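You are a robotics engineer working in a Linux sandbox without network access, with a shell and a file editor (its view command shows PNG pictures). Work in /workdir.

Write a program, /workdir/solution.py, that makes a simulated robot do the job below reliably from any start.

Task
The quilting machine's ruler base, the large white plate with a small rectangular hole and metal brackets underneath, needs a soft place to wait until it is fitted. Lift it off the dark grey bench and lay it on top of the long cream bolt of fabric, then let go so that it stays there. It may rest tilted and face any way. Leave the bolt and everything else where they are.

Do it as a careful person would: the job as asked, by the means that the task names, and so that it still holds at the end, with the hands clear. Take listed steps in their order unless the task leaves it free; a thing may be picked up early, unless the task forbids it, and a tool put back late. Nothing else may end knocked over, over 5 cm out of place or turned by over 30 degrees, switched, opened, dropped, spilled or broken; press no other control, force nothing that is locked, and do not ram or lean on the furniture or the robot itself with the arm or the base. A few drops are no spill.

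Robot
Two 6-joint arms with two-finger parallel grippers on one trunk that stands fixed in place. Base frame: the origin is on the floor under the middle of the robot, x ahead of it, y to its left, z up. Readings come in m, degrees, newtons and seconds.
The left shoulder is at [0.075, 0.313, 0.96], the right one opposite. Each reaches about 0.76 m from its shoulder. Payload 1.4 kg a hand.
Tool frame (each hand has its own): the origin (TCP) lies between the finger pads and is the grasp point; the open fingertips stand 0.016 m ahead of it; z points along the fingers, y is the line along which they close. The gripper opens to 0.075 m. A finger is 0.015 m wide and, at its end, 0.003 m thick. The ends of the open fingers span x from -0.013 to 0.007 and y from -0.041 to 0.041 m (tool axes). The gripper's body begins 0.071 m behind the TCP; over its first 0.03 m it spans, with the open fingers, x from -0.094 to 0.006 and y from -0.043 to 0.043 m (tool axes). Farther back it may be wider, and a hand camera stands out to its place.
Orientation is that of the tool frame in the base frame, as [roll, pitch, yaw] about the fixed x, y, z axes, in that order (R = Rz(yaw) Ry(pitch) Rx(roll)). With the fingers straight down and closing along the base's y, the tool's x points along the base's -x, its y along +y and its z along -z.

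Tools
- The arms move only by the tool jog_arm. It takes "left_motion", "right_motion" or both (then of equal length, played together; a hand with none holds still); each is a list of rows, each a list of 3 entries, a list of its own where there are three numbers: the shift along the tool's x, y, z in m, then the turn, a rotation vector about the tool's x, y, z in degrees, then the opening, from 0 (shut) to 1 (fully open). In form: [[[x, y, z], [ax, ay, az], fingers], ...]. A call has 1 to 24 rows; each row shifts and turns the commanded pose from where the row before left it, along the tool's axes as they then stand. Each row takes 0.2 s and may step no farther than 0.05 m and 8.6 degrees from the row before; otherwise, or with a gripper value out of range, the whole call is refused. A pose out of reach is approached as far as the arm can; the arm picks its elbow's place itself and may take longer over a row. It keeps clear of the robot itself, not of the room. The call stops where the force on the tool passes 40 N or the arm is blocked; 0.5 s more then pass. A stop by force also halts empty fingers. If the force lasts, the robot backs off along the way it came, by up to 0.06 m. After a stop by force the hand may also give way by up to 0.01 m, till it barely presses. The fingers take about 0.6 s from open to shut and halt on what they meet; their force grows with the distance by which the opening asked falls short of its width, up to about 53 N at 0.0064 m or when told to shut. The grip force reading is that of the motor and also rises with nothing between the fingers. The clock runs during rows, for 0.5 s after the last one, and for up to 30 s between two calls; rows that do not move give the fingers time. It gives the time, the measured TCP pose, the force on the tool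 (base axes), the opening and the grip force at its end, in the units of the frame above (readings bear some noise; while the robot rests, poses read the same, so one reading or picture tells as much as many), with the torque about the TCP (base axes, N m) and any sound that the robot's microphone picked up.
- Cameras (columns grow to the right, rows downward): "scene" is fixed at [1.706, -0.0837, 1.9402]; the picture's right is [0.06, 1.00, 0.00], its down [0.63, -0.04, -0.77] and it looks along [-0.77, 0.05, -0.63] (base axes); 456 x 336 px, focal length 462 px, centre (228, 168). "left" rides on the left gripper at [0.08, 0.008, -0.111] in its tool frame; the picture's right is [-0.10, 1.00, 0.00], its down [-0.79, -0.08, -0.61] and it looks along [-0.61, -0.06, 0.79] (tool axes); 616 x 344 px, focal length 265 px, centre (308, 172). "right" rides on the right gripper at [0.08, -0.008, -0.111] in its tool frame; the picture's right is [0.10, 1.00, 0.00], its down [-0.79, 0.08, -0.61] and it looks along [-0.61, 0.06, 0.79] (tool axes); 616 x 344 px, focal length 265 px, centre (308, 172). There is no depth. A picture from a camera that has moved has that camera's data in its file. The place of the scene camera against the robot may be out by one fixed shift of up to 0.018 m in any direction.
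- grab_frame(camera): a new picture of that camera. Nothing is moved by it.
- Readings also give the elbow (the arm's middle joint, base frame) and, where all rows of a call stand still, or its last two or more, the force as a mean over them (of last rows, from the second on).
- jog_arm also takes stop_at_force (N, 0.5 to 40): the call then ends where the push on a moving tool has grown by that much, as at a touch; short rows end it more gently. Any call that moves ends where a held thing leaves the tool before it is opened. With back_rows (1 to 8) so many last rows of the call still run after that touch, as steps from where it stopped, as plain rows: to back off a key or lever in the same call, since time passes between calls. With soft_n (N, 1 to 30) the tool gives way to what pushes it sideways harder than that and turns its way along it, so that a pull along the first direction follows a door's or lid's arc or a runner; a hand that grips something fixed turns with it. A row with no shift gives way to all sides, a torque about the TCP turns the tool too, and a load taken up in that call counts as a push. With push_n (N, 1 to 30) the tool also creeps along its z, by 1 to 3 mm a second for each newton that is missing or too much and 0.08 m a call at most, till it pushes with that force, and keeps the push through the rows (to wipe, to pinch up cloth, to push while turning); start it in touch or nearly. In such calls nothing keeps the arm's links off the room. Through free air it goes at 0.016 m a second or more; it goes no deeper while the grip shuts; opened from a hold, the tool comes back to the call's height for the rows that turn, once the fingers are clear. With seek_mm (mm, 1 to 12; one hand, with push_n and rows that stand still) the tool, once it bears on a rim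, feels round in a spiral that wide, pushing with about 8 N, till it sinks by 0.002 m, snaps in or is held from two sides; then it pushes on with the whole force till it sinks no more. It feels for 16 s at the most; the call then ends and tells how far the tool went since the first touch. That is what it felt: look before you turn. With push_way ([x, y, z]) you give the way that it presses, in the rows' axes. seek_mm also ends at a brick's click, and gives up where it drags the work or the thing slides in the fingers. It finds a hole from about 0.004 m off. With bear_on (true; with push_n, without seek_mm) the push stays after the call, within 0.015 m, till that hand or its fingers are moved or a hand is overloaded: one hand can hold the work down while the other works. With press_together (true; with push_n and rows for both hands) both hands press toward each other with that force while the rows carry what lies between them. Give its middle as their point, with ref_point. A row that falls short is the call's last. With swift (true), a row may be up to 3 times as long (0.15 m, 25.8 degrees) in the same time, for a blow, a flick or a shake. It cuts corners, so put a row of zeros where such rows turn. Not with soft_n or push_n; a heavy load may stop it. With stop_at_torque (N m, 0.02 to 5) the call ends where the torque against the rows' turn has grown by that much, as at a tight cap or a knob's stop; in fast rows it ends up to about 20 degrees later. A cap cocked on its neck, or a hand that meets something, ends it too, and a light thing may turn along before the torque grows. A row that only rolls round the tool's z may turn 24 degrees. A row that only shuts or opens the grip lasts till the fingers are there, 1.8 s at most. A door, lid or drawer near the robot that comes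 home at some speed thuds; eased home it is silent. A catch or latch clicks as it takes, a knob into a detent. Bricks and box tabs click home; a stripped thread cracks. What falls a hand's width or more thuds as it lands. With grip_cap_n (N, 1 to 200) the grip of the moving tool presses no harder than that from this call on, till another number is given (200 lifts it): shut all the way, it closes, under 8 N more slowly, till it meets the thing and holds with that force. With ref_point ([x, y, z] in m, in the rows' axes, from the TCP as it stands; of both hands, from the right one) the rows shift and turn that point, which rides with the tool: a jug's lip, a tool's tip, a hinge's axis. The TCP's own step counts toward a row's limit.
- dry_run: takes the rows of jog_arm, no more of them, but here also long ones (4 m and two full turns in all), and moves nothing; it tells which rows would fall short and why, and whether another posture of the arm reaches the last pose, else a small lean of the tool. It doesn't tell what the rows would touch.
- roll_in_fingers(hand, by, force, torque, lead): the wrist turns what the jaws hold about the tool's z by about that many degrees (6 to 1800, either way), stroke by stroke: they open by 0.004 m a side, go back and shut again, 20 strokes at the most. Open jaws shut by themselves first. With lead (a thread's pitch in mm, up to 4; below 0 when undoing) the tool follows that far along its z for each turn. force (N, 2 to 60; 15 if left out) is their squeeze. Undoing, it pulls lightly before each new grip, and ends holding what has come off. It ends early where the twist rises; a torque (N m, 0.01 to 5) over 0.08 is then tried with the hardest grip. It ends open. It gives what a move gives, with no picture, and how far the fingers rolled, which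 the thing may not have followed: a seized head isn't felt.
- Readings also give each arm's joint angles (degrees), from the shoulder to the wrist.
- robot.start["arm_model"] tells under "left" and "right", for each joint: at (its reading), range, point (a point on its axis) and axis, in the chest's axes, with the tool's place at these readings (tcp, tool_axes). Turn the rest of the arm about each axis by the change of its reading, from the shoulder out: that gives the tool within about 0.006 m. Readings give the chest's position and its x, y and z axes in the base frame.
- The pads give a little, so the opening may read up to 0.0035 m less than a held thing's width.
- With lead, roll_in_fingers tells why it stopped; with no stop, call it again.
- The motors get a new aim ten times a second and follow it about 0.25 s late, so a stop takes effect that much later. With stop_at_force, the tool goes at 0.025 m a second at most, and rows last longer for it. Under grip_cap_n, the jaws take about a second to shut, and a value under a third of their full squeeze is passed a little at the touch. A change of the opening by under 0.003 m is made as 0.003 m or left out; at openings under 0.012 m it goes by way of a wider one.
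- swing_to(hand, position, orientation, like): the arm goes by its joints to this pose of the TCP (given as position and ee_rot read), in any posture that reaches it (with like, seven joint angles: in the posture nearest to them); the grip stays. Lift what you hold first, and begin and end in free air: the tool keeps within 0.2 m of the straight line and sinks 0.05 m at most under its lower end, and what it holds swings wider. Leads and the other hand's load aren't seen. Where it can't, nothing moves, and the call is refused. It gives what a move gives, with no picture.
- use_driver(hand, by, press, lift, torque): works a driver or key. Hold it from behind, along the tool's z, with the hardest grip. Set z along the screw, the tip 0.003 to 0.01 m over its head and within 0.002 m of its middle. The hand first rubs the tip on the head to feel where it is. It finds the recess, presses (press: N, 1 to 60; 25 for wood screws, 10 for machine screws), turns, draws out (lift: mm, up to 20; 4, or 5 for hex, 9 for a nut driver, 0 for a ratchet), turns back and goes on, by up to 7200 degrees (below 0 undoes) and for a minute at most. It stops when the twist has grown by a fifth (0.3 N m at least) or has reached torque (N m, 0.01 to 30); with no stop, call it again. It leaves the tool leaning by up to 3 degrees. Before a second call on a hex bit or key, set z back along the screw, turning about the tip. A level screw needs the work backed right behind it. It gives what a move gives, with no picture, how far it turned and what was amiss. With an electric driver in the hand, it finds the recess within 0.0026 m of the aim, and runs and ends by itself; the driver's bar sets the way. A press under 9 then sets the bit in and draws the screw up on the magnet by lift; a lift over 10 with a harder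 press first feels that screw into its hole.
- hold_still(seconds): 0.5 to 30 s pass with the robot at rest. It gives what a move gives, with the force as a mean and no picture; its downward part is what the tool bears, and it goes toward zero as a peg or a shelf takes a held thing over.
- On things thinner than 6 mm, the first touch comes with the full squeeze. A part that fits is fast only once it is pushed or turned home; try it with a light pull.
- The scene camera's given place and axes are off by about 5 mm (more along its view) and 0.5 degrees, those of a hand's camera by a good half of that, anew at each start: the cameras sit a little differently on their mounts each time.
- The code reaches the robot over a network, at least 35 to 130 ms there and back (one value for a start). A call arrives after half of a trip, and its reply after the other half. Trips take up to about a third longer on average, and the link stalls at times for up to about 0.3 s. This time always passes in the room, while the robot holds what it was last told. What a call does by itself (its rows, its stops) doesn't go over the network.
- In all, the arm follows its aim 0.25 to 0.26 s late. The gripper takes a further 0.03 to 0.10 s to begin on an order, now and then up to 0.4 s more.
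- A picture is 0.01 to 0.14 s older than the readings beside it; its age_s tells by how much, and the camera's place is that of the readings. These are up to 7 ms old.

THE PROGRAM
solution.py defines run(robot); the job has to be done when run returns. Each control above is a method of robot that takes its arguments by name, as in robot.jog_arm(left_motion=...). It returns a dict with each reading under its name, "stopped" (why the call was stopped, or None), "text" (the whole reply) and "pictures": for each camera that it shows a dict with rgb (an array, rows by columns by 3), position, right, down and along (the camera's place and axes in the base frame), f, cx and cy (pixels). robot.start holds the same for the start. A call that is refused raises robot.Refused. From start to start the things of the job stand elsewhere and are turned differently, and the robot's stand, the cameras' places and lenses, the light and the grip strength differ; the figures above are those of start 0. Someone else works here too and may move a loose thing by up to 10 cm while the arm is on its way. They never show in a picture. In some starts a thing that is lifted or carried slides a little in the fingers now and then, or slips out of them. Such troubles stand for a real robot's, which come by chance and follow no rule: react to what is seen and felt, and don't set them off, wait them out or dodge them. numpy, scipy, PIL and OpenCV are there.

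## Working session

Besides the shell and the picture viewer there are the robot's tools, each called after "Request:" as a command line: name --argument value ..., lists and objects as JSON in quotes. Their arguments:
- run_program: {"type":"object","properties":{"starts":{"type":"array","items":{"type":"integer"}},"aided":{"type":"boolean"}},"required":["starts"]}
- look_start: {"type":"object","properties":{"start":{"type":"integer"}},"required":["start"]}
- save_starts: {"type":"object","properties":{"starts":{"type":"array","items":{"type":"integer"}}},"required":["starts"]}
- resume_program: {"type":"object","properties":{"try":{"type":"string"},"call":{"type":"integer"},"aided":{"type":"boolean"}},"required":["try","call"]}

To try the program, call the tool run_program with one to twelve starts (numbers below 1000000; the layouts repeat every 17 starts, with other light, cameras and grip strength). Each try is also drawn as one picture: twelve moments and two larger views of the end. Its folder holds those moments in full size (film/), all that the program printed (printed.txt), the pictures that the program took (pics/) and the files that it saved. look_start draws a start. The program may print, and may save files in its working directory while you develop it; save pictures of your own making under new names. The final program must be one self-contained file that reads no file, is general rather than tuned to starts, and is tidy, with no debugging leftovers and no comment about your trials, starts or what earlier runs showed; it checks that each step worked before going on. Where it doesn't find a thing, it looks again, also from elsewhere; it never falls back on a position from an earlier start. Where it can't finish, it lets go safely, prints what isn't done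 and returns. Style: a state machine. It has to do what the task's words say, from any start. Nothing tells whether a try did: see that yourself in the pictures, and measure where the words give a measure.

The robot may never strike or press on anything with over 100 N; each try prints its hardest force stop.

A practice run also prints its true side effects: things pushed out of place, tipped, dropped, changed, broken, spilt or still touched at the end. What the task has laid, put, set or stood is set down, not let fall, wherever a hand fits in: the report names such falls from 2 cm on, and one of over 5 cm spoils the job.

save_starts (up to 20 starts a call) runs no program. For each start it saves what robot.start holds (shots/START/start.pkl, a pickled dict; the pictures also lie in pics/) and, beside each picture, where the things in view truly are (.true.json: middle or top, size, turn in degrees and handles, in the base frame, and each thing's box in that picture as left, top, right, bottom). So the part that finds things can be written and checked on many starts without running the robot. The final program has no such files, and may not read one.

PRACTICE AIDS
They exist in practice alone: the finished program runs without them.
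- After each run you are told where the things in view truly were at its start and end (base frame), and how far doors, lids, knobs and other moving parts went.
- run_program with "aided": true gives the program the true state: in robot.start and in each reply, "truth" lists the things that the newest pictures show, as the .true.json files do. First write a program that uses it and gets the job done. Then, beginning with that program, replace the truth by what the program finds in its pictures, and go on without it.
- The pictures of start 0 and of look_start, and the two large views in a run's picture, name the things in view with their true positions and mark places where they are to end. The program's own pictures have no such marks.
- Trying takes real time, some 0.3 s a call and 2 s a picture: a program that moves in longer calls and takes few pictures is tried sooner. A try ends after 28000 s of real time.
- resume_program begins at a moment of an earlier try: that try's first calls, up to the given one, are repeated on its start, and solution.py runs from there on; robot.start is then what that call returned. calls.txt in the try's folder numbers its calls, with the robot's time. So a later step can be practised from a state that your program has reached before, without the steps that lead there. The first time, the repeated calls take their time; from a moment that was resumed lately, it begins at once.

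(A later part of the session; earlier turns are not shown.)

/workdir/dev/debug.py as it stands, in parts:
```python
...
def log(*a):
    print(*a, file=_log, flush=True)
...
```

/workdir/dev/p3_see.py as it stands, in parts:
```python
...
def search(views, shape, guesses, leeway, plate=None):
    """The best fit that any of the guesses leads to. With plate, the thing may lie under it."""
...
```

```bash
cd /workdir && cat dev/p4_run.py
```

```text
# ------------------------------------------------------------------ motion

HELD_WIDTHS = (0.003, 0.012)
LOADED_STEP = 3.5


class Trouble(Exception):
    """A step didn't work. The text tells which."""


class Arm:
    """One arm: its last command, its readings, and how far the hand truly stands from them."""

    def __init__(self, job, hand):
        self.job, self.hand = job, hand
        self.aim = self.tool
        self.opening = 1.0
        self.error = np.zeros(6)
        self.grip = self.borne = None
        self.trim = np.zeros(6)
        self.watching = self.sighted = False

    def reads(self, name):
        return self.job.reading[f"{self.hand}_{name}"]

    @property
    def tool(self):
        return pose(Rotation.from_euler("xyz", self.reads("ee_rot"), degrees=True).as_matrix(), self.reads("position"))

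    @property
    def joints(self):
        return np.delete(self.reads("joint angles"), 2)

    @property
    def holding(self):
        return self.opening == 0 and HELD_WIDTHS[0] < self.reads("width") < HELD_WIDTHS[1]

    def command(self, control, **arguments):
        """Makes one call, and tells whether it ran to its end."""
        self.watching = self.sighted = False
        try:
            reply = self.job.reading = getattr(self.job.robot, control)(**arguments)
        except self.job.robot.Refused as refusal:
            raise Trouble(f"a move was refused ({refusal})")
        if reply["stopped"] or "out of reach" in reply["text"]:
            self.aim = self.tool
            return False
        return True

    def glide(self, poses, step=0.04, angle=7.0):
        """Takes the empty hand through the poses in straight lines."""
        rows, last = [], self.aim
        for T in poses:
            distance, turned = apart(T, last)
            count = int(max(distance / step, turned / angle)) + 1
            for between in nudged(last, np.linspace(0, 1, count + 1)[1:, None] * difference(T, last)):
                row = difference(inverse(last) @ between, np.eye(4))
                rows.append([row[:3].tolist(), np.degrees(row[3:]).tolist(), self.opening])
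                last = between
        self.aim = last
        for k in range(0, len(rows), 24):
            if not self.command("jog_arm", **{f"{self.hand}_motion": rows[k:k + 24]}):
                raise Trouble(f"the {self.hand} arm was stopped on its way")

    def reach(self, T, step=0.04):
        """Brings the hand truly to T, making up for how it stands and for how it trails."""
        target = nudged(T, -self.error)
        self.glide([target], step)
        self.glide([nudged(target, np.clip(difference(target, self.tool), -0.03, 0.03) * 0.7)], step)

    def set_fingers(self, width):
        self.opening = width / FULL_WIDTH
        self.command("jog_arm", **{f"{self.hand}_motion": [[[0, 0, 0], [0, 0, 0], self.opening]] * 5})

    def swing(self, q):
        """Moves by the joints. Unlike a jog, this bears with an arm that hangs far under its command."""
        q = np.clip(q, JOINT_LOW + 0.5, JOINT_HIGH - 0.5)
        self.aim = forward(self.hand, q)[0]
        return self.command("swing_to", hand=self.hand, position=self.aim[:3, 3].tolist(),
                            orientation=Rotation.from_matrix(self.aim[:3, :3]).as_euler("xyz", degrees=True).tolist(),
                            like=np.insert(q, 2, 0).tolist())

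    def bear(self, q, share=1.0):
        """Goes in small steps to the command at which the joints stand at q under that share of the plate.

        Tells whether it got there with the grip firm all the way.
        """
        start = joints_for(self.hand, self.aim)
        end = q + share * (self.trim - sag(self.hand, q, self.grip))
        for command in np.linspace(start, end, int(np.abs(end - start).max() / (1.4 * LOADED_STEP)) + 2)[1:]:
            width, force = self.reads("width"), self.reads("finger_force")
            went = self.swing(command)
            if not (went and abs(self.reads("width") - width) < 0.0015 and self.reads("finger_force") > 0.7 * force):
                self.job.reading = self.job.robot.hold_still(seconds=0.5)
                if not self.holding:
                    raise Trouble("the plate slipped from the grip")
                return False
        return True

    def carry(self, plates, free=True):
        """Takes the held plate through the poses, and tells whether nothing got in the way.

        While the plate hangs free, the command is trimmed by how the joints miss their marks.
        """
        path = joints_for(self.hand, plates @ self.grip)
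        if not np.isfinite(path).all():
            raise Trouble("the plate's way is out of reach")
        last = path[0]
        for k, q in enumerate(path):
            if k == len(path) - 1 or np.abs(path[k + 1] - last).max() > LOADED_STEP:
                last, self.borne = q, plates[k]
                if not self.bear(q):
                    return False
                if free:
                    self.trim = np.clip(self.trim + 0.3 * (q - self.joints), -5, 5)
                    if apart(self.tool @ inverse(self.grip), plates[k])[0] > 0.03:
                        return False
        return True

    def lower(self, goal):
        """Lowers the plate to the goal and hands its weight over. Tells whether the grip stayed firm."""
        q = joints_for(self.hand, goal @ self.grip)
        return (self.carry(carry_path(self.hand, self.tool @ inverse(self.grip), goal, 30), free=False)
                and all(self.bear(q, share) for share in (0.8, 0.6, 0.4, 0.2, 0.0))
                and all(self.bear(self.joints, 0.0) for _ in range(2)))


# ----------------------------------------------------------------- the job

FOUND = 0.35
GLIMPSED = 0.12
DOUBTFUL = 0.18
MAX_PICKS = 7
MAX_LEGS = 20
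MAX_TROUBLES = 10


class Job:
    """A state machine: each state is a method that returns the next one, or None at the end.

    survey -> prepare -> approach -> take -> lift -> carry -> set_down -> let_go -> survey
    -> withdraw -> survey -> finish. Trouble in any state leads to recover.
    """

    def __init__(self, robot):
        self.robot, self.reading = robot, robot.start
        self.arms = {hand: Arm(self, hand) for hand in HANDS}
        self.lenses = {hand: self.hand_view(hand, robot.start["pictures"][hand]) for hand in HANDS}
        self.scene_eye = np.array(robot.start["pictures"]["scene"]["position"])
        self.scene_mount = None
        self.plate = self.bolt = self.plan = None
        self.leeway = ON_BENCH
        self.at_plate = False
        self.picks = self.legs = self.troubles = 0
        self.rng = np.random.default_rng(0)

    @property
    def arm(self):
        return self.arms[self.plan.hand]

    def other(self, arm):
        return self.arms[HANDS[1 - HANDS.index(arm.hand)]]

    def run(self):
        state = self.survey
        while state is not None:
            try:
                state = state()
            except Trouble as trouble:
                print(f"{state.__name__}: {trouble}")
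                self.troubles += 1
                state = self.recover if self.troubles < MAX_TROUBLES + 3 else self.give_up

    # Looking.

    def hand_view(self, hand, picture):
        arm = self.arms[hand]
        view = View(picture, arm.tool)
        for part in hand_parts(arm.reads("width")):
            view.block_hull(carry_points(arm.tool, part), 6)
        view.slack = FIXED if arm.sighted else MOVED_HAND
        return view.remounted(nudged(arm.tool, arm.error))

    def view(self, camera):
        picture = self.robot.grab_frame(camera=camera)["pictures"][camera]
        if camera in HANDS:
            view = self.hand_view(camera, picture)
        elif self.scene_mount is None:
            view = View(picture)
            view.slack = NEW_SCENE_CAMERA
        else:
            view = View(picture).remounted(self.scene_mount)
        for hand, arm in self.arms.items():
            if hand != camera:
                view.block_balls(*whole_arm(hand, arm.joints))
        return view

    def is_found(self, shape, fit):
        """Once the bolt is known, a glimpse of it will do: most of it may lie under the plate."""
        return fit.quality >= (GLIMPSED if shape is BOLT and self.bolt is not None else FOUND)

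    def find(self, views, expected):
        """Those of plate and bolt that show: where they are expected if that fits well, else where they fit best."""
        plate = bolt = NOTHING
        if expected is not None:
            (plate, bolt), _ = adjust(views, [Thing(PLATE, expected, self.leeway), Thing(BOLT, self.bolt, ON_BENCH)])
        if plate.doubt > DOUBTFUL and self.leeway is FREE:
            plate = better(plate, search(views, PLATE, poses_near(expected), FREE))
        if plate.doubt > DOUBTFUL and all(arm.grip is None for arm in self.arms.values()):
            plate = better(plate, search(views, PLATE, lying_plates(BENCH_Z), self.leeway))
        if plate.quality < FOUND and self.leeway is FREE:
            plate = better(plate, search(views, PLATE, lying_plates(BOLT_TOP), FREE))
        if bolt.doubt > DOUBTFUL:
            above = plate.pose if plate.quality >= FOUND else expected
            bolt = better(bolt, search(views, BOLT, lying_bolts(self.bolt), ON_BENCH, above))
        return [Thing(shape, fit.pose, leeway) for shape, fit, leeway
                in ((PLATE, plate, self.leeway), (BOLT, bolt, ON_BENCH)) if self.is_found(shape, fit)]

    def glance(self, expected):
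        """Updates plate and bolt from the scene camera and the watching hands. Tells whether both were seen."""
        views = {"scene": self.view("scene")}
        views.update({hand: self.view(hand) for hand, arm in self.arms.items() if arm.sighted})
        things = self.find(list(views.values()), expected)
        for hand, arm in self.arms.items():
            if arm.watching and not arm.sighted:
                view = self.view(hand)
                things = things or self.find([view], expected)
                quality, view = align(view, things) if things else (0, view)
                if quality >= FOUND:
                    views[hand] = view
                    if len(things) < 2:
                        things = self.find(list(views.values()), expected)
        if len(things) < 2:
            return False
        fits, fitted = adjust(list(views.values()), things, (0.012, 0.007))
        if not all(map(self.is_found, (PLATE, BOLT), fits)):
            return False
        plate, bolt = (fit.pose for fit in fits)
        self.plate = plate if self.leeway is FREE else levelled(plate)
        self.bolt = pose(turn(2, heading(bolt)), np.r_[bolt[:2, 3], BENCH_Z])
        for camera, view in zip(views, fitted):
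            if camera == "scene" and self.scene_mount is None:
                self.scene_mount = view.mount
            elif camera in HANDS and not self.arms[camera].sighted:
                self.arms[camera].error = difference(view.mount, self.arms[camera].tool)
                self.arms[camera].sighted = True
        return True

    def look(self, spare):
        """Finds plate and bolt; where that fails, the spare arms look from other places."""
        holders = [arm for arm in self.arms.values() if arm.grip is not None]
        expected = holders[0].tool @ inverse(holders[0].grip) if holders else self.plate
        work = coming_postures(self.plan, self.plate) if len(spare) == 1 else ()
        tried = []
        while not self.glance(expected):
            if len(tried) >= 3 * len(spare):
                raise Trouble("the plate or the bolt isn't to be seen")
            for arm in spare:
                tried.append(arm.tool[:3, 3])
                self.watch(arm, [] if expected is None else [expected], tried, work)

    def has_moved(self):
        """Looks, and tells whether the plate or the bolt is no longer where the plan took it to be."""
        plate, bolt = self.plate, self.bolt
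        self.look([self.other(self.arm)])
        (slid, turned), gone = apart(self.plate, plate), np.linalg.norm((self.bolt - bolt)[:3, 3])
        return slid > 0.009 or turned > 3 or gone > 0.02

    # Moving an empty arm.

    def travel(self, arm, goal):
        other = self.other(arm)
        balls = whole_arm(other.hand, other.joints)
        corners = route(arm.joints, goal, lambda q: travel_gaps(arm.hand, q, self.plate, self.bolt, balls), self.rng)
        if corners is None:
            raise Trouble(f"the {arm.hand} arm has no free way")
        path = [np.linspace(a, b, int(np.abs(b - a).max() / 4) + 2)[1:] for a, b in zip(corners, corners[1:])]
        arm.glide(forward(arm.hand, np.vstack(path))[0])

    def watch(self, arm, plates, shunned=(), work=()):
        """Raises a hand to where it sees the bolt and these poses of the plate, out of everyone's way.

        Work holds the other arm's coming joint vectors, shunned the places from which it saw too little.
        """
        faces = [(PLATE, P) for P in plates] + ([] if self.bolt is None else [(BOLT, self.bolt)])
        if not faces:
            faces = [(PLATE, shift(0.6, y, BOLT_TOP)) for y in (-0.2, 0.2)]
        q, T = high_postures(arm.hand, self.rng)
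        view, other = self.lenses[arm.hand].remounted(T), self.other(arm)
        middles = np.array([P[:3, 3] for _, P in faces])
        off_centre = np.linalg.norm(view.project(middles)[0] - view.centre * [1, 0.55], axis=-1).mean(1) / view.f
        near = np.argsort(off_centre)[:1500]
        q, T, view = q[near], T[near], view.remounted(T[near])
        centres, radii = whole_arm(arm.hand, q)
        cost = np.abs(q - arm.joints).sum(1) / 2000 + shortfall(room_gap(arm.hand, q, None, FULL_WIDTH), 0.06, 0.03)
        for shape, P in faces:
            points = carry_points(P, shape.outside[::3])
            sight = view.pose[:, :3, 3] - P[:3, 3]
            facing = np.clip(sight @ P[:3, 2] / np.linalg.norm(sight, axis=1), 0, 0.6) / 0.6
            hidden = segment_gap(centres[:, ::2, None], points, self.scene_eye) < radii[::2, None] + 0.02
            cost += (1 - facing * view.pixels(*view.project(points))[1].mean(1)) ** 2 + hidden.any(1).mean(1)
        gaps = np.min([balls_gap(centres, radii, *whole_arm(other.hand, busy)) for busy in [other.joints, *work]], 0)
        cost += 3 * shortfall(gaps, 0.2, 0.0)
        for P in plates:
            cost += 2 * shortfall((plate_gap(centres, P) - radii).min(1), 0.15, 0.06)
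        for place in shunned:
            cost += shortfall(np.linalg.norm(T[:, :3, 3] - place, axis=1), 0.28, 0.0)
        if not np.isfinite(cost.min()):
            raise Trouble(f"the {arm.hand} arm has no place to wait")
        self.travel(arm, q[cost.argmin()])
        arm.watching = True

    # The states.

    def survey(self):
        """Finds the things and sees what is left to do."""
        self.look(list(self.arms.values()))
        weary = self.troubles >= MAX_TROUBLES
        if self.picks and lies_on_bolt(self.plate, self.bolt):
            return self.finish if self.arm.watching or weary else self.withdraw
        return self.give_up if weary or self.picks >= MAX_PICKS else self.prepare

    def prepare(self):
        """Chooses hand, grip and goal, and sets the other hand to watch."""
        plan = make_plan(self.plate, self.bolt)
        if plan is None:
            raise Trouble("no hand can take the plate where it lies")
        self.plan = plan
        self.watch(self.other(self.arm), [self.plate, aloft(plan.goal)], work=coming_postures(plan, self.plate))
        return self.approach

    def approach(self):
        """Brings the hand above its way in, and finds from there how it truly stands to the plate."""
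        arm = self.arm
        arm.opening = OPEN_WIDTH / FULL_WIDTH
        self.travel(arm, joints_for(arm.hand, lookout(self.plate @ self.plan.grip, self.plate)))
        if self.has_moved():
            return self.prepare
        for rise in (0.0, 0.04, -0.03):
            if rise:
                arm.glide([shift(0, 0, rise) @ arm.aim])
            quality, view = align(self.view(arm.hand), [Thing(PLATE, self.plate, FIXED)])
            if quality >= FOUND / 2:
                arm.error = difference(view.mount, arm.tool)
                return self.take
        raise Trouble("the hand's camera doesn't show the plate")

    def take(self):
        """Slides the fingers over the rim and shuts them."""
        arm, T = self.arm, self.plate @ self.plan.grip
        arm.reach(T @ shift(0, 0, -BACK_OFF))
        if self.has_moved():
            return self.prepare
        self.at_plate = True
        arm.reach(T, 0.012)
        if self.has_moved():
            return self.let_go
        self.picks += 1
        arm.set_fingers(0.0)
        if not arm.holding:
            raise Trouble("the fingers didn't shut on the plate")
        return self.lift

    def lift(self):
        """Takes over the plate's weight and raises it above the height of the bolt."""
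        arm = self.arm
        arm.grip, arm.borne, arm.trim = inverse(self.plate) @ arm.tool, self.plate, np.zeros(6)
        self.leeway, self.legs = FREE, 0
        if arm.bear(joints_for(arm.hand, arm.tool)):
            arm.carry(carry_path(arm.hand, self.plate, aloft(self.plate), 30))
        return self.carry

    def carry(self):
        """Sees how the plate sits in the fingers, and takes it a leg nearer to its goal."""
        arm = self.arm
        self.look([self.other(arm)])
        arm.grip = inverse(self.plate) @ arm.tool
        plan = revise_plan(self.plan, arm.grip, self.plate, self.bolt)
        self.legs += 1
        if plan is None or self.legs > MAX_LEGS:
            raise Trouble("the plate can't be brought to its goal in this grip")
        self.plan, above, level = plan, aloft(plan.goal), aloft(levelled(self.plate))
        distance, angle = apart(self.plate, above)
        if distance < 0.018 and angle < 4:
            return self.set_down
        if self.plate[2, 3] < level[2, 3] - 0.02 or apart(self.plate, level)[1] > 6:
            arm.carry(carry_path(arm.hand, self.plate, level, 30))
        else:
            arm.carry(carry_path(arm.hand, level, above, 100)[:100 // max(round(distance / 0.14), 1)])
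        return self.carry

    def set_down(self):
        """Lowers the plate, hands its weight over, and sees that it stands as it should."""
        arm, goal, bolt = self.arm, self.plan.goal, self.bolt
        if not arm.lower(goal):
            return self.carry
        self.look([self.other(arm)])
        distance, angle = apart(inverse(self.bolt) @ self.plate, inverse(bolt) @ goal)
        if self.plan.on_bolt and (distance > 0.025 or angle > 10) and self.picks < MAX_PICKS:
            self.picks += 1
            return self.lift
        return self.let_go

    def let_go(self):
        """Opens the fingers and draws them off the plate along its faces."""
        arm, normal = self.arm, self.plate[:3, 2]
        arm.grip, self.at_plate = None, False
        arm.set_fingers(OPEN_WIDTH)
        out = np.cross(normal, np.cross(normal, arm.tool[:3, 2]))
        poses = pose(np.eye(3), np.linspace(0, BACK_OFF, 11)[:, None] * out / np.linalg.norm(out)) @ arm.aim
        arm.glide(poses[np.logical_and.accumulate(joint_room(joints_for(arm.hand, poses)) > 1)], 0.012)
        return self.survey

    def withdraw(self):
        """Takes the hand well away from the plate."""
        self.watch(self.arm, [self.plate])
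        return self.survey

    def recover(self):
        """After trouble: puts down what is held, where it is, or else gives both arms new places."""
        if self.at_plate:
            arm = self.arm
            if arm.grip is not None:
                self.plate = straight_down(arm.borne, self.bolt)
                if arm.reads("width") > HELD_WIDTHS[0] and not arm.lower(self.plate):
                    raise Trouble("the plate hasn't come to rest")
            return self.let_go
        for arm in self.arms.values():
            with contextlib.suppress(Trouble):
                self.watch(arm, [] if self.plate is None else [self.plate], [arm.tool[:3, 3]])
        return self.survey

    def finish(self):
        print("Done: the ruler base lies on the bolt.")

    def give_up(self):
        print("Not done: the ruler base doesn't lie on the bolt.")


def run(robot):
    Job(robot).run()
```

```bash
cd /workdir && cat dev/debug.py; cat dev/brief.py; cat dev/summ.py
```

```text
# ---- development only
import time as _time
from PIL import Image as _Image
np.set_printoptions(precision=3, suppress=True, linewidth=220)
_log = open('log.txt', 'w')
def log(*a):
    print(*a, file=_log, flush=True)
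def _desc(T):
    return 'None' if T is None else f"{T[:3,3]} yaw {heading(T):.1f} tilt {tilt(T):.1f}"
def _draw(v, things, sc=1.5):
    im = cv2.resize(v.rgb.astype(np.uint8), None, fx=sc, fy=sc, interpolation=cv2.INTER_CUBIC)
    m = cv2.resize(np.isfinite(v.blocked).astype(np.uint8), im.shape[1::-1], interpolation=cv2.INTER_NEAREST) > 0
    im[m, 2] = np.minimum(im[m, 2].astype(int) + 40, 255)
    for sh, T in things:
        if T is None: continue
        uv, d = v.project(carry_points(T, sh.outline(carry_points(inverse(T), v.pose[None, :3, 3])[0])[0]))
        for p, z in zip(uv, d):
            if z > .03 and abs(p).max() < 3000:
                cv2.circle(im, [int(round((a + .5) * sc - .5)) for a in p], 1, (255, 0, 0) if sh is PLATE else (0, 255, 0), -1)
    return im
_n = [0]
def _save(tag, views, things):
    _n[0] += 1
    ims = [_draw(v, things) for v in views]
    h = max(i.shape[0] for i in ims)
    _Image.fromarray(np.hstack([np.pad(i, ((0, h - i.shape[0]), (0, 0), (0, 0))) for i in ims])).save(f'v{_n[0]:02d}_{tag}.jpg', quality=88)
    return _n[0]
_adjust, _align, _search, _make_plan, _revise_plan = adjust, align, search, make_plan, revise_plan
def adjust(views, things, *a):
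    fits, vs = _adjust(views, things, *a)
    if a:
        n = _save('look', vs, [(t.shape, f.pose) for t, f in zip(things, fits)])
        log(f'   v{n} look', len(vs), *[f'| {_desc(f.pose)} q {f.quality:.2f} d {f.doubt:.2f}' for f in fits])
    return fits, vs
def align(view, things):
    q, v = _align(view, things)
    d = difference(v.mount, view.mount)
    log(f'   v{_save("align", [v], [(t.shape, t.pose) for t in things])} align q {q:.2f}', d[:3], np.degrees(d[3:]).round(1))
    return q, v
def search(views, shape, guesses, *a):
    f = _search(views, shape, guesses, *a)
    log('     search', 'plate' if shape is PLATE else 'bolt', len(guesses), _desc(f.pose), f'q {f.quality:.2f} d {f.doubt:.2f}')
    return f
def make_plan(plate, bolt): return _show(_make_plan(plate, bolt), bolt)
def revise_plan(plan, grip, plate, bolt): return _show(_revise_plan(plan, grip, plate, bolt), bolt)
def _show(p, bolt):
    if p is None: log('   plan None')
    else:
        g = p.grip; l = inverse(bolt) @ p.goal
        log(f"   plan {p.hand} bolt={p.on_bolt} cost {p.cost:.2f} grip {g[:3,3]} hd {np.degrees(np.arctan2(g[1,2],g[0,2])):.1f} droop {np.degrees(g[2,2]):.1f} roll {np.degrees(g[2,0]):.1f} along {l[0,3]:.2f} skew {wrap(2*(90-heading(l)))/2:.0f} goal {_desc(p.goal)}")
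    return p
def _wrap_state(name):
    f = getattr(Job, name)
    def g(self):
        log(f"{name} t={self.reading['time_s']} cpu={_time.process_time():.1f}")
        try: return f(self)
        except Trouble as e:
            log('  TROUBLE', e); raise
    g.__name__ = name
    setattr(Job, name, g)
for _s in 'survey prepare approach take lift carry set_down let_go recover finish give_up withdraw nudge'.split():
    if hasattr(Job, _s): _wrap_state(_s)
_command = Arm.command
def _cmd(self, control, **a):
    aim = self.aim
    ok = _command(self, control, **a)
    r = self.job.reading
    d = difference(self.tool, aim)
    extra = ' '.join(l for l in r['text'].split('\n') if l.startswith(('sound', 'heard')) or 'thud' in l or 'reach' in l)
    log(f"      {control[:5]} {self.hand[0]} t {r['time_s']} q {self.joints} off {(joints_for(self.hand, aim) - self.joints).round(1)} e {d[:3]} w {self.reads('width')} {self.reads('finger_force')} F {self.reads('wrist_force')}", r['stopped'] or '', extra)
    return ok
Arm.command = _cmd
class _Spy:
    def __init__(s, robot):
        s.r = robot; s.start = dict(robot.start)
        if len(s.start.get('pictures') or {}) < 3:
            if 'time_s' not in s.start: s.start = dict(robot.hold_still(seconds=.5))
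            s.start['pictures'] = {c: robot.grab_frame(camera=c)['pictures'][c] for c in ('scene', 'left', 'right')}
    def __getattr__(s, k): return getattr(s.r, k)
    def grab_frame(s, camera):
        r = s.r.grab_frame(camera=camera)
        t = r.get('truth')
        if t and camera == 'scene':
            t = t['things'] if isinstance(t, dict) else t
            log('     truth', *[f"| {x['name']} {x['centre']} yaw {x.get('yaw')} tilt {x.get('tilt')}" for x in t if x['name'] in ('ruler base', 'fabric bolt')])
        return r
def run(robot):
    Job(_Spy(robot)).run()
import sys,re
for d in sys.argv[1:]:
    print('=====',d)
    for l in open(f'runs/{d}/log.txt'):
        l=l.rstrip()
        if l.startswith('      swing') or l.startswith('      jog'):
            m=re.search(r' w (\S+) (\S+) F \[(.*?)\](.*)',l);w,f=float(m[1]),float(m[2]);F=[float(x) for x in m[3].split(',')]
            if m[4].strip() or (l.startswith('      swing') and (not .0055<w<.0072 or f<35)) or (l.startswith('      jog') and max(map(abs,F))>12): print(re.sub(r' +',' ',l)[:230])
        else: print(re.sub(r'\| (ruler base|fabric bolt)','|',re.sub(r' +',' ',l))[:200])
import sys,re,glob
for d in sorted(sum((glob.glob(f'runs/{a}*') for a in sys.argv[1:]),[])):
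    try: L=open(d+'/log.txt').read().split('\n')
    except OSError: continue
    st=[l.split()[0] for l in L if re.match(r'[a-z_]+ t=',l)]
    sl=sum(1 for l in L if l.startswith('      swing') and (m:=re.search(r' w (\S+) (\S+) F',l)) and (not .005<float(m[1])<.0075 or float(m[2])<25))
    q=[[float(x) for x in re.findall(r' q (\S+)',l)] for l in L if ' look ' in l]
    al=[float(re.search(r'align q (\S+)',l)[1]) for l in L if 'align q' in l]
    F=max([max(abs(float(x)) for x in re.search(r'F \[(.*?)\]',l)[1].split(',')) for l in L if ' F [' in l] or [0])
    print(d[5:],'prep',st.count('prepare'),'lift',st.count('lift'),'carry',st.count('carry'),'slides',sl,'trouble',sum('TROUBLE' in l for l in L),
          'minq',min(x[0] for x in q),min(x[1] for x in q),'align',min(al or [9]),'F',F,'1cam',sum(' look 1' in l for l in L))
```

```bash
cd /workdir && grep -n -B12 -A14 "TROUBLE" runs/021_start47/log.txt | cut -c1-230; ls runs/021_start47 | head -50; grep -c . runs/021_start47/calls.txt
```

```text
13-   v4 align q 0.43 [ 0.008 -0.009 -0.   ] [-1.1  2.8  1.2]
14-take t=13.0 cpu=3.7
15-      jog_a l t 14.9 q [-46.1 -12.6 125.7  19.1  18.9  25.8] off [ 0.1  0.1  0.7 -1.3 -0.4  0.5] e [-0.     0.001  0.002] w 0.0599 0.0 F [1.6, 2.5, 1.9]  
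16-      jog_a l t 15.7 q [-46.  -12.4 126.3  17.6  18.4  26.1] off [ 0.1  0.   0.6 -0.9 -0.1  0.6] e [-0.     0.001  0.002] w 0.0599 0.1 F [-0.6, 0.4, 2.0]  
17-     search bolt 1469 [ 0.731 -0.181  0.945] yaw -73.2 tilt 0.0 q 0.96 d 0.21
18-   v5 look 2 | [0.595 0.245 1.012] yaw 3.0 tilt 25.1 q 1.09 d 0.16 | [ 0.731 -0.182  0.945] yaw -73.2 tilt 0.1 q 0.96 d 0.21
19-      jog_a l t 18.8 q [-28.3  -4.2 130.3 -13.4  33.9  47.7] off [ 0.2  0.7 -0.7 -0.4  0.1  0.1] e [-0.004 -0.001 -0.001] w 0.0599 0.1 F [-3.6, -1.3, -1.6]  
20-      jog_a l t 19.6 q [-28.3  -3.5 129.7 -13.4  33.9  47.7] off [ 0.3  0.5 -0.6 -0.8  0.1  0.1] e [-0.004 -0.    -0.002] w 0.0599 0.1 F [-3.4, -0.3, -0.6]  
21-     search plate 33540 [0.595 0.245 1.012] yaw 3.0 tilt 25.2 q 1.00 d 0.20
22-     search bolt 1469 [ 0.731 -0.182  0.945] yaw -73.2 tilt 0.0 q 0.98 d 0.20
23-   v6 look 2 | [0.595 0.245 1.012] yaw 3.0 tilt 25.1 q 1.00 d 0.20 | [ 0.731 -0.182  0.945] yaw -73.2 tilt 0.1 q 0.98 d 0.20
24-      jog_a l t 23.0 q [-28.2  -3.2 129.2 -15.   32.8  48. ] off [ 0.2  0.2 -0.1  0.8  1.2 -0.2] e [-0.002 -0.001  0.004] w 0.0372 59.9 F [-1.5, -0.3, -1.3]  
25:  TROUBLE the fingers didn't shut on the plate
26-recover t=23.0 cpu=5.8
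27-let_go t=23.0 cpu=5.8
28-      jog_a l t 24.8 q [-28.2  -3.  129.2 -14.2  33.2  47.8] off [ 0.2  0.  -0.1 -0.   0.8  0. ] e [-0.002 -0.     0.   ] w 0.0602 0.0 F [-0.9, 0.4, -0.2]  
29-      jog_a l t 27.6 q [-45.6 -11.3 126.5  16.5  19.1  27.1] off [-0.1 -0.8 -0.4  0.2 -0.5 -0.1] e [ 0.001  0.    -0.006] w 0.0602 0.0 F [0.9, -3.2, -3.3]  
30-survey t=27.6 cpu=5.8
31-     search bolt 1469 [ 0.731 -0.182  0.945] yaw -73.2 tilt 0.0 q 0.98 d 0.20
32-   v7 look 2 | [0.595 0.244 1.012] yaw 3.1 tilt 25.1 q 1.09 d 0.16 | [ 0.731 -0.182  0.945] yaw -73.2 tilt 0.1 q 0.98 d 0.20
33-prepare t=27.6 cpu=6.3
34-   plan left bolt=True cost 0.65 grip [-0.136  0.09  -0.004] hd -35.0 droop 0.0 roll -0.0 along -0.00 skew 10 goal [ 0.723 -0.184  1.057] yaw 6.8 tilt 25.2
35-      jog_a r t 31.4 q [-55.9   6.9  45.1  49.3  22.4 -68.7] off [ 0.1  0.8 -0.8  0.  -0.4  0.2] e [-0.002  0.001  0.   ] w 0.075 0.1 F [-3.0, 2.3, -4.5]  
36-approach t=31.4 cpu=7.1
37-      jog_a l t 33.9 q [-36.3 -20.2 114.5  25.7  28.2  41.3] off [ 0.4 -0.1  0.6  0.5  0.2 -0.2] e [0.001 0.003 0.004] w 0.0602 0.0 F [1.8, 4.9, 3.5]  
38-     search plate 33540 [0.595 0.243 1.012] yaw 3.1 tilt 25.2 q 0.78 d 0.19
39-   v8 align q 0.70 [-0.001 -0.001  0.001] [ 0.4  1.6 -0.9]
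calls.txt
film
film.png
log.txt
pics
printed.txt
solution.py
v01_look.jpg
v02_align.jpg
v03_look.jpg
v04_align.jpg
v05_look.jpg
v06_look.jpg
v07_look.jpg
v08_align.jpg
v09_look.jpg
v10_align.jpg
v11_look.jpg
v12_look.jpg
v13_look.jpg
v14_look.jpg
v15_look.jpg
v16_look.jpg
v17_look.jpg
v18_look.jpg
v19_align.jpg
v20_look.jpg
98
```

```bash
cd /workdir && python3 dev/summ.py 020 021; grep -h "align q" runs/02[01]*/log.txt | awk '{print $4}' | sort -n | tr '\n' ' '
```

```text
020_start33 prep 1 lift 1 carry 4 slides 0 trouble 0 minq 1.0 0.48 align 0.0 F 15.4 1cam 1
020_start34 prep 1 lift 1 carry 4 slides 0 trouble 0 minq 1.0 0.46 align 0.0 F 15.5 1cam 1
020_start35 prep 1 lift 1 carry 4 slides 0 trouble 0 minq 0.93 0.23 align 0.31 F 14.8 1cam 1
020_start36 prep 1 lift 1 carry 5 slides 1 trouble 0 minq 1.0 0.32 align 0.0 F 16.7 1cam 1
020_start37 prep 1 lift 1 carry 4 slides 0 trouble 0 minq 1.0 0.44 align 0.15 F 15.3 1cam 1
020_start38 prep 2 lift 1 carry 4 slides 0 trouble 0 minq 0.99 0.45 align 0.46 F 16.7 1cam 1
020_start39 prep 1 lift 1 carry 4 slides 0 trouble 0 minq 0.99 0.41 align 0.21 F 15.2 1cam 1
020_start40 prep 1 lift 1 carry 4 slides 0 trouble 0 minq 0.96 0.44 align 0.0 F 14.8 1cam 1
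020_start41 prep 2 lift 2 carry 5 slides 0 trouble 0 minq 0.92 0.43 align 0.38 F 17.3 1cam 1
020_start42 prep 1 lift 1 carry 6 slides 0 trouble 0 minq 1.0 0.49 align 0.48 F 17.6 1cam 1
020_start43 prep 1 lift 1 carry 5 slides 0 trouble 0 minq 1.0 0.51 align 0.29 F 14.7 1cam 1
020_start44 prep 1 lift 1 carry 4 slides 0 trouble 0 minq 1.0 0.48 align 0.33 F 15.3 1cam 1
021_start45 prep 1 lift 1 carry 5 slides 0 trouble 0 minq 1.0 0.67 align 0.3 F 14.9 1cam 1
021_start46 prep 1 lift 1 carry 4 slides 0 trouble 0 minq 1.0 0.57 align 0.34 F 16.1 1cam 1
021_start47 prep 2 lift 1 carry 4 slides 0 trouble 1 minq 0.81 0.29 align 0.43 F 15.2 1cam 1
021_start48 prep 1 lift 1 carry 4 slides 0 trouble 0 minq 0.92 0.42 align 0.28 F 14.6 1cam 1
021_start49 prep 1 lift 1 carry 6 slides 0 trouble 0 minq 0.95 0.27 align 0.41 F 14.5 1cam 1
021_start50 prep 1 lift 1 carry 4 slides 0 trouble 0 minq 1.0 0.34 align 0.0 F 15.4 1cam 1
021_start51 prep 1 lift 1 carry 5 slides 1 trouble 0 minq 1.0 0.38 align 0.25 F 15.5 1cam 1
021_start52 prep 1 lift 1 carry 4 slides 0 trouble 0 minq 1.0 0.4 align 0.02 F 14.7 1cam 1
021_start53 prep 1 lift 1 carry 6 slides 2 trouble 0 minq 1.0 0.4 align 0.0 F 18.6 1cam 1
021_start54 prep 1 lift 1 carry 4 slides 0 trouble 0 minq 1.0 0.44 align 0.28 F 15.7 1cam 1
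021_start55 prep 1 lift 1 carry 5 slides 0 trouble 0 minq 0.64 0.26 align 0.48 F 15.7 1cam 1
021_start56 prep 1 lift 1 carry 5 slides 1 trouble 0 minq 1.0 0.53 align 0.26 F 16.8 1cam 1
0.00 0.00 0.00 0.00 0.00 0.00 0.02 0.15 0.21 0.25 0.26 0.28 0.28 0.29 0.29 0.29 0.30 0.31 0.31 0.31 0.31 0.32 0.32 0.33 0.33 0.33 0.34 0.35 0.38 0.38 0.38 0.40 0.41 0.43 0.44 0.45 0.45 0.46 0.47 0.48 0.48 0.49 0.50 0.50 0.50 0.50 0.51 0.53 0.54 0.54 0.56 0.56 0.58 0.61 0.65 0.67 0.68 0.68 0.70 0.70 0.71 0.73 0.73 0.73 0.73 0.73 0.73 0.75 0.75 0.76 0.78 0.79 0.79 0.79 0.79 0.81 0.81 0.83 0.84 0.85 0.86 0.87 0.88 0.90 0.93 
```

```bash
cd /workdir && head -13 runs/021_start47/log.txt | cut -c1-230; sed -n 39,52p runs/021_start47/log.txt | cut -c1-230; ls runs/021_start47/film runs/021_start47/pics; sed -n 10,24p runs/021_start47/calls.txt | cut -c1-250
```

```text
survey t=0.0 cpu=0.6
     search plate 33540 [0.595 0.244 1.012] yaw 3.0 tilt 25.2 q 0.81 d 0.17
     search bolt 33540 [ 0.732 -0.183  0.945] yaw -73.2 tilt 0.0 q 0.86 d 0.06
   v1 look 1 | [0.595 0.244 1.012] yaw 3.0 tilt 25.2 q 0.81 d 0.17 | [ 0.731 -0.182  0.945] yaw -73.2 tilt 0.0 q 0.86 d 0.06
prepare t=0.0 cpu=1.7
   plan left bolt=True cost 0.65 grip [-0.136  0.09  -0.004] hd -35.0 droop 0.0 roll -0.0 along -0.00 skew 10 goal [ 0.723 -0.185  1.057] yaw 6.8 tilt 25.2
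      jog_a r t 6.4 q [-54.5 -18.   57.1  64.3  40.5 -69.3] off [-0.1 -0.3  0.8 -1.3 -0.9  0.3] e [-0.002 -0.001 -0.001] w 0.075 0.1 F [-0.4, 0.3, 3.8]  
approach t=6.4 cpu=2.9
      jog_a l t 12.1 q [-32.7 -20.5 110.8  28.9  31.2  39.3] off [-3.2  0.5  4.  -2.6 -3.   1.7] e [ 0.003 -0.012  0.016] w 0.0599 0.1 F [0.6, -0.4, 2.6]  
      jog_a l t 13.0 q [-35.9 -20.2 114.3  27.   28.6  40.6] off [-0.   0.2  0.5 -0.7 -0.4  0.4] e [-0.    -0.     0.002] w 0.0599 0.0 F [1.0, 1.3, 4.0]  
   v2 align q 0.58 [-0.     0.     0.003] [ 0.8 -2.5 -1.3]
   v3 look 2 | [0.595 0.245 1.012] yaw 3.0 tilt 25.1 q 1.09 d 0.16 | [ 0.731 -0.182  0.945] yaw -73.2 tilt 0.0 q 0.96 d 0.21
   v4 align q 0.43 [ 0.008 -0.009 -0.   ] [-1.1  2.8  1.2]
   v8 align q 0.70 [-0.001 -0.001  0.001] [ 0.4  1.6 -0.9]
   v9 look 2 | [0.595 0.244 1.012] yaw 3.1 tilt 25.1 q 1.12 d 0.18 | [ 0.731 -0.182  0.945] yaw -73.2 tilt 0.0 q 0.91 d 0.23
   v10 align q 0.44 [ 0.003  0.003 -0.001] [-0.3  0.3 -0.2]
take t=33.9 cpu=8.2
      jog_a l t 36.3 q [-45.8 -14.7 127.3  17.5  19.2  27.2] off [-0.1  0.7  0.4 -0.7 -0.3  0.1] e [-0.001 -0.001  0.003] w 0.0602 0.0 F [-1.4, -1.6, 1.4]  
      jog_a l t 37.1 q [-45.7 -14.3 127.6  16.4  19.2  27.5] off [-0.2  0.7  0.4 -0.3 -0.6 -0.1] e [ 0.    -0.     0.003] w 0.0602 0.0 F [-0.8, 0.2, 1.5]  
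     search plate 33540 [0.595 0.244 1.013] yaw 3.2 tilt 25.2 q 1.12 d 0.19
     search bolt 1469 [ 0.731 -0.183  0.945] yaw -73.2 tilt 0.0 q 0.92 d 0.23
   v11 look 2 | [0.595 0.244 1.013] yaw 3.2 tilt 25.1 q 1.12 d 0.19 | [ 0.731 -0.182  0.945] yaw -73.2 tilt 0.0 q 0.90 d 0.24
      jog_a l t 41.0 q [-28.2  -5.8 131.2 -13.5  34.1  48.2] off [ 0.5  1.1 -0.5 -0.9  0.6 -0.1] e [-0.005 -0.     0.002] w 0.0602 0.0 F [-6.0, -0.8, 0.6]  
      jog_a l t 41.8 q [-28.1  -5.1 130.7 -14.1  34.   48.3] off [ 0.7  1.1 -0.4 -0.9  1.1 -0.3] e [-0.006 -0.     0.004] w 0.0602 0.0 F [-4.2, 2.2, 0.9]  
     search plate 33540 [0.599 0.245 1.012] yaw 2.7 tilt 25.2 q 0.98 d 0.25
     search bolt 1469 [ 0.731 -0.181  0.945] yaw -73.2 tilt 0.0 q 0.91 d 0.24
   v12 look 2 | [0.599 0.244 1.012] yaw 2.7 tilt 25.3 q 0.98 d 0.25 | [ 0.731 -0.182  0.945] yaw -73.2 tilt 0.0 q 0.90 d 0.24
runs/021_start47/film:
00_0s.png
01_6s.png
02_16s.png
03_25s.png
04_34s.png
05_42s.png
06_58s.png
07_66s.png
08_76s.png
09_85s.png
10_97s.png
11_100s.png

runs/021_start47/pics:
000_left.json
000_left.png
000_right.json
000_right.png
000_scene.json
000_scene.png
001_scene.json
001_scene.png
007_scene.json
007_scene.png
008_right.json
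008_right.png
009_left.json
009_left.png
012_scene.json
012_scene.png
013_right.json
013_right.png
016_scene.json
016_scene.png
017_right.json
017_right.png
022_scene.json
022_scene.png
023_right.json
023_right.png
027_scene.json
027_scene.png
028_right.json
028_right.png
029_left.json
029_left.png
032_scene.json
032_scene.png
033_right.json
033_right.png
036_scene.json
036_scene.png
037_right.json
037_right.png
049_scene.json
049_scene.png
050_right.json
050_right.png
061_scene.json
061_scene.png
062_right.json
062_right.png
072_scene.json
072_scene.png
073_right.json
073_right.png
084_scene.json
084_scene.png
085_right.json
085_right.png
097_scene.json
097_scene.png
098_right.json
098_right.png
102_scene.json
102_scene.png
103_right.json
103_right.png
107_scene.json
107_scene.png
108_right.json
108_right.png
109_left.json
109_left.png
10 15.8 s grab_frame
11 15.8 s grab_frame
12 18.8 s jog_arm
13 19.6 s jog_arm
14 19.7 s grab_frame
15 19.8 s grab_frame
16 23.0 s jog_arm
17 24.8 s jog_arm
18 27.6 s jog_arm
19 27.7 s grab_frame
20 27.7 s grab_frame
21 31.4 s jog_arm
22 33.9 s jog_arm
23 34.0 s grab_frame
24 34.5 s grab_frame
```

View /workdir/runs/021_start47/v06_look.jpg

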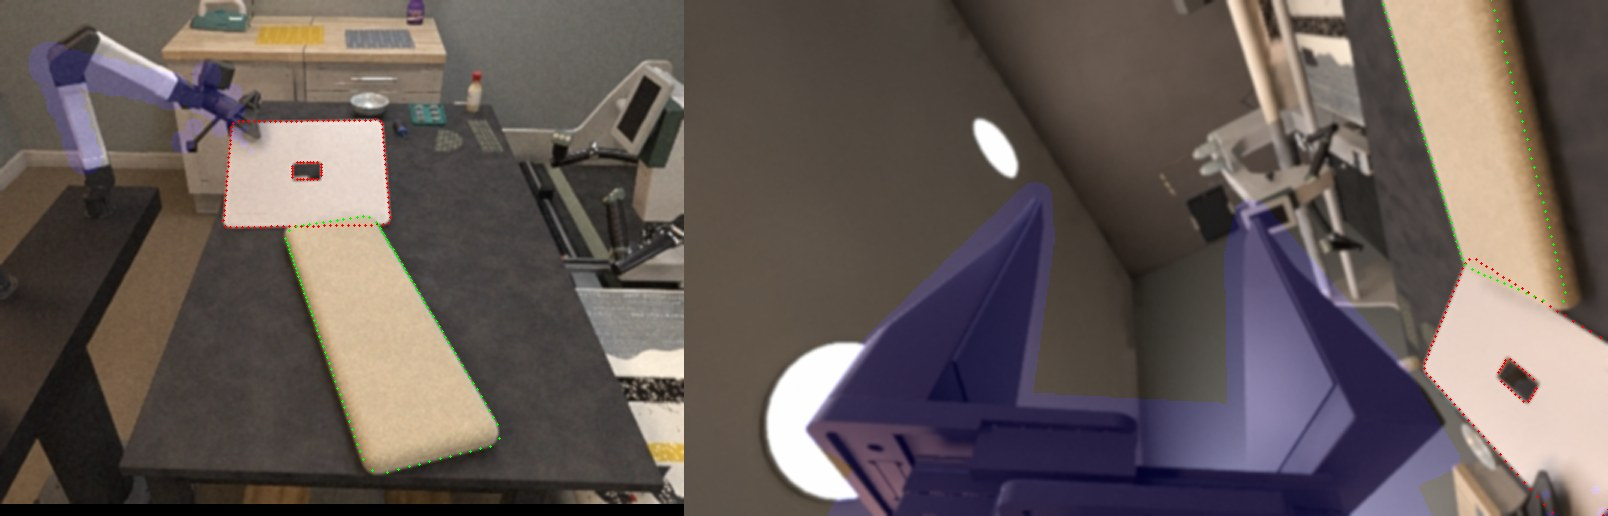

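```bash
cd /workdir && cat > dev/push.py <<'E'
import sys,re,glob,numpy as np
for d in sorted(sum((glob.glob(f'runs/{a}*') for a in sys.argv[1:]),[])):
    try: L=open(d+'/log.txt').read().split('\n')
    except OSError: continue
    state=None; looks=[]; plan=None; al=None
    for l in L:
        if re.match(r'[a-z_]+ t=',l):
            if state=='take' and len(looks)>1:
                a,b=looks[:2]
                print(d[5:],plan,'push mm %.0f yaw %.1f'%(1000*np.linalg.norm(b[:2]-a[:2]),b[2]-a[2]),'align',al,'w',w)
            state=l.split()[0]; looks=[]
        elif ' look ' in l:
            m=re.search(r'\| \[(.*?)\] yaw (\S+)',l); p=[float(x) for x in m[1].split()]; looks.append(np.array([p[0],p[1],float(m[2])]))
        elif l.startswith('   plan') and state=='prepare':
            m=re.search(r'plan (\S+).*grip (\[.*?\]) hd (\S+)',l); plan=m and (m[1][0],m[2],m[3])
        elif 'align q' in l and state=='approach': al=l.split('align')[1]
        elif l.startswith('      jog'): w=re.search(r' w (\S+ \S+)',l)[1]
E
python3 dev/push.py 018 019 020 021 | sed 's/  */ /g'
```

```text
018_start15 ('l', '[-0.136 0.09 -0.004]', '-35.0') push mm 0 yaw 0.0 align q 0.40 [-0.006 0.006 -0.004] [-0.5 0.4 0.5] w 0.0059 55.1
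018_start17 ('l', '[-0.136 0.09 -0.004]', '-35.0') push mm 0 yaw 0.0 align q 0.46 [0. 0.007 0.002] [ 2.2 -2.9 0.6] w 0.0058 53.1
018_start18 ('l', '[-0.136 0.09 -0.004]', '-35.0') push mm 0 yaw 0.0 align q 0.35 [-0.004 0.011 -0.004] [ 7.3 -1.6 -0.1] w 0.0059 54.7
018_start20 ('l', '[-0.136 0.09 -0.004]', '-35.0') push mm 0 yaw 0.0 align q 0.48 [-0.007 0.007 -0.001] [-0.1 1.3 2.8] w 0.0059 59.6
018_start22 ('l', '[-0.136 0.09 -0.004]', '-35.0') push mm 0 yaw 0.0 align q 0.40 [-0.003 0.009 -0.001] [ 3.2 -2.5 1.4] w 0.0059 56.8
018_start23 ('l', '[-0.136 0.09 -0.004]', '-35.0') push mm 0 yaw 0.0 align q 0.46 [ 0.001 -0.001 0.002] [-0.4 -0.6 -1. ] w 0.0059 51.4
018_start24 ('l', '[-0.136 0.09 -0.004]', '-35.0') push mm 0 yaw 0.0 align q 0.41 [-0.006 0.012 0.002] [-1.3 -1.4 -1.6] w 0.0058 56.7
018_start24 ('r', '[-0.136 0.09 -0.004]', '-35.0') push mm 0 yaw 0.0 align q 0.52 [-0.007 0.004 -0.003] [ 1.1 -1.5 0.9] w 0.0058 57.6
018_start25 ('l', '[-0.135 0.058 -0.004]', '-15.0') push mm 1 yaw 0.1 align q 0.25 [-0.002 0.006 0.005] [-0.2 -0.5 1.8] w 0.006 58.0
018_start26 ('l', '[-0.135 0.058 -0.004]', '-15.0') push mm 0 yaw 0.0 align q 0.31 [-0.008 0.003 0.006] [ 2.6 -3.6 0.8] w 0.0058 55.2
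018_start7 ('l', '[-0.136 0.09 -0.004]', '-35.0') push mm 0 yaw 0.0 align q 0.44 [-0.007 0.011 -0.001] [-1. -0.9 -3.4] w 0.0059 56.7
018_start7 ('r', '[-0.136 0.09 -0.004]', '-35.0') push mm 3 yaw 0.0 align q 0.25 [-0.005 0.005 -0.001] [ 2.3 -0.3 1.1] w 0.0059 57.2
019_start16 ('l', '[-0.136 0.09 -0.004]', '-35.0') push mm 0 yaw 0.0 align q 0.58 [-0.011 -0.005 -0.001] [ 2.6 -2.9 -0.8] w 0.006 54.3
019_start18 ('l', '[-0.136 0.09 -0.004]', '-35.0') push mm 0 yaw -0.1 align q 0.27 [-0.004 0.008 -0.002] [ 7.7 -1.3 0.4] w 0.0059 55.1
019_start19 ('l', '[-0.136 0.09 -0.004]', '-35.0') push mm 0 yaw 0.0 align q 0.57 [-0. -0.002 0.004] [ 1.2 -2.8 -1.3] w 0.0059 51.1
019_start27 ('l', '[-0.136 0.09 -0.004]', '-35.0') push mm 0 yaw 0.0 align q 0.45 [-0.001 -0.004 -0.003] [-1.2 1.7 -0.9] w 0.0059 56.2
019_start28 ('l', '[-0.136 0.09 -0.004]', '-35.0') push mm 1 yaw -0.1 align q 0.57 [ 0.003 -0.013 -0.005] [ 6.2 -1.3 -1. ] w 0.0059 51.6
019_start29 ('l', '[-0.136 0.09 -0.004]', '-35.0') push mm 0 yaw -0.1 align q 0.36 [-0.001 0.004 0.002] [-1.4 -0.6 0.1] w 0.0058 58.8
019_start30 ('l', '[-0.136 0.09 -0.004]', '-35.0') push mm 0 yaw 0.0 align q 0.44 [-0.001 -0.001 -0.003] [-1.6 3. 1. ] w 0.006 59.8
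019_start31 ('l', '[-0.136 0.09 -0.004]', '-35.0') push mm 0 yaw 0.0 align q 0.47 [-0.004 0.009 -0.002] [-3.2 2.6 0.1] w 0.0058 50.5
019_start32 ('l', '[-0.136 0.09 -0.004]', '-35.0') push mm 0 yaw 0.0 align q 0.42 [-0.003 -0. -0.005] [-0.9 1.1 -1. ] w 0.0059 55.1
019_start33 ('l', '[-0.136 0.09 -0.004]', '-35.0') push mm 0 yaw 0.0 align q 0.53 [ 0.004 0.006 -0.001] [5.1 0.2 0.9] w 0.0058 53.3
019_start34 ('l', '[-0.136 0.09 -0.004]', '-35.0') push mm 0 yaw 0.0 align q 0.55 [0.006 0.005 0.002] [ 1.2 -0.5 1.2] w 0.0058 53.2
019_start7 ('l', '[-0.136 0.09 -0.004]', '-35.0') push mm 0 yaw 0.0 align q 0.50 [-0.008 0.007 0.001] [-1.1 -1.2 -1.1] w 0.0059 57.4
019_start7 ('r', '[-0.136 0.09 -0.004]', '-35.0') push mm 1 yaw 0.1 align q 0.46 [-0.011 0.004 -0.007] [ 0.3 -3.2 0.4] w 0.0059 57.0
020_start33 ('l', '[-0.136 0.09 -0.004]', '-35.0') push mm 0 yaw 0.1 align q 0.49 [-0.007 0.003 0.001] [ 3. -4.1 -0.3] w 0.0058 54.0
020_start34 ('l', '[-0.136 0.09 -0.004]', '-35.0') push mm 0 yaw 0.0 align q 0.54 [-0.005 0.005 0.002] [ 2.4 -3.3 -1.1] w 0.0058 52.9
020_start35 ('l', '[-0.136 0.09 -0.004]', '-35.0') push mm 0 yaw 0.0 align q 0.31 [-0.001 0.007 -0.002] [ 6.8 -1.4 -0.5] w 0.0058 55.3
020_start36 ('l', '[-0.136 0.09 -0.004]', '-35.0') push mm 0 yaw -0.1 align q 0.54 [-0.005 0.002 0.003] [ 1.5 -3.3 -0.1] w 0.0059 51.1
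020_start37 ('l', '[-0.136 0.09 -0.004]', '-35.0') push mm 1 yaw 0.0 align q 0.47 [0.006 0.002 0.001] [-0.1 0.9 1.9] w 0.0059 59.1
020_start38 ('l', '[-0.135 0.058 -0.004]', '-15.0') push mm 12 yaw -2.3 align q 0.46 [-0.001 0.005 -0.006] [-3.5 6.9 -1.2] w 0.06 0.2
020_start38 ('l', '[-0.135 0.058 -0.004]', '-15.0') push mm 7 yaw -1.3 align q 0.50 [ 0.005 0. -0.002] [ 0.4 -0.4 -0.3] w 0.006 53.0
020_start39 ('l', '[-0.136 0.09 -0.004]', '-35.0') push mm 1 yaw 0.0 align q 0.45 [-0.004 0.004 0. ] [ 1.8 -2.3 -0.2] w 0.006 57.1
020_start40 ('l', '[-0.136 0.09 -0.004]', '-35.0') push mm 0 yaw 0.0 align q 0.51 [0.002 0.007 0.003] [ 1.3 -1.5 0.6] w 0.0058 51.2
020_start41 ('l', '[-0.136 0.09 -0.004]', '-35.0') push mm 0 yaw 0.0 align q 0.38 [-0.005 0.003 0.002] [-1.4 -2.6 -0.1] w 0.0059 57.1
020_start41 ('r', '[-0.136 0.09 -0.004]', '-35.0') push mm 0 yaw -0.1 align q 0.50 [-0.01 0.006 -0.004] [-0.3 -1.2 0.5] w 0.0059 56.6
020_start42 ('l', '[-0.135 0.058 -0.004]', '-15.0') push mm 0 yaw 0.0 align q 0.48 [-0.01 0.012 0.003] [-1.1 -0.6 -0.1] w 0.0059 58.4
020_start43 ('l', '[-0.135 0.058 -0.004]', '-15.0') push mm 1 yaw 0.1 align q 0.29 [-0.001 -0.006 0.004] [ 0.2 -4.6 1.4] w 0.0058 54.8
020_start44 ('l', '[-0.136 0.09 -0.004]', '-35.0') push mm 1 yaw 0.0 align q 0.38 [-0.004 0.005 -0.003] [-1.1 2. 2. ] w 0.0059 56.4
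021_start45 ('l', '[-0.136 0.09 -0.004]', '-35.0') push mm 1 yaw -0.2 align q 0.31 [-0.003 -0.002 -0.004] [ 6.2 -0.5 -1.1] w 0.0059 52.6
021_start46 ('l', '[-0.136 0.09 -0.004]', '-35.0') push mm 0 yaw -0.1 align q 0.35 [-0.002 0.005 0.001] [-2.9 0.7 -1.4] w 0.0059 59.4
021_start47 ('l', '[-0.136 0.09 -0.004]', '-35.0') push mm 0 yaw 0.0 align q 0.43 [ 0.008 -0.009 -0. ] [-1.1 2.8 1.2] w 0.0372 59.9
021_start47 ('l', '[-0.136 0.09 -0.004]', '-35.0') push mm 4 yaw -0.5 align q 0.44 [ 0.003 0.003 -0.001] [-0.3 0.3 -0.2] w 0.0059 60.0
021_start48 ('l', '[-0.136 0.09 -0.004]', '-35.0') push mm 0 yaw 0.0 align q 0.38 [-0.003 0.006 -0.003] [-2.7 2.5 -1.3] w 0.006 49.7
021_start49 ('l', '[-0.136 0.09 -0.004]', '-35.0') push mm 0 yaw 0.0 align q 0.41 [-0.005 0.006 0. ] [-1. 0.2 1.3] w 0.0059 54.7
021_start50 ('l', '[-0.136 0.09 -0.004]', '-35.0') push mm 1 yaw 0.0 align q 0.50 [-0.004 0.005 0.002] [ 2.9 -3.3 0.2] w 0.0061 53.9
021_start51 ('l', '[-0.136 0.09 -0.004]', '-35.0') push mm 0 yaw 0.0 align q 0.25 [-0.005 0.007 0. ] [-0.6 -1.1 -0.6] w 0.0059 52.7
021_start52 ('l', '[-0.136 0.09 -0.004]', '-35.0') push mm 1 yaw 0.0 align q 0.45 [-0.003 0.01 -0.003] [ 7.2 -2.3 0.6] w 0.006 55.0
021_start53 ('l', '[-0.136 0.09 -0.004]', '-35.0') push mm 1 yaw 0.0 align q 0.53 [-0.006 0.004 0.002] [ 1.7 -2.9 0.2] w 0.006 50.8
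021_start54 ('l', '[-0.136 0.09 -0.004]', '-35.0') push mm 1 yaw 0.0 align q 0.40 [-0.008 0.008 -0.001] [-0.2 1.6 2.2] w 0.0059 59.2
021_start55 ('l', '[-0.136 0.09 -0.004]', '-35.0') push mm 0 yaw -0.1 align q 0.48 [ 0.003 -0.008 -0.002] [-4.7 2.8 1. ] w 0.0061 53.5
021_start56 ('l', '[-0.136 0.09 -0.004]', '-35.0') push mm 0 yaw 0.0 align q 0.26 [-0.005 0.004 -0.001] [ 1.2 -0.5 0.2] w 0.0059 56.6
```

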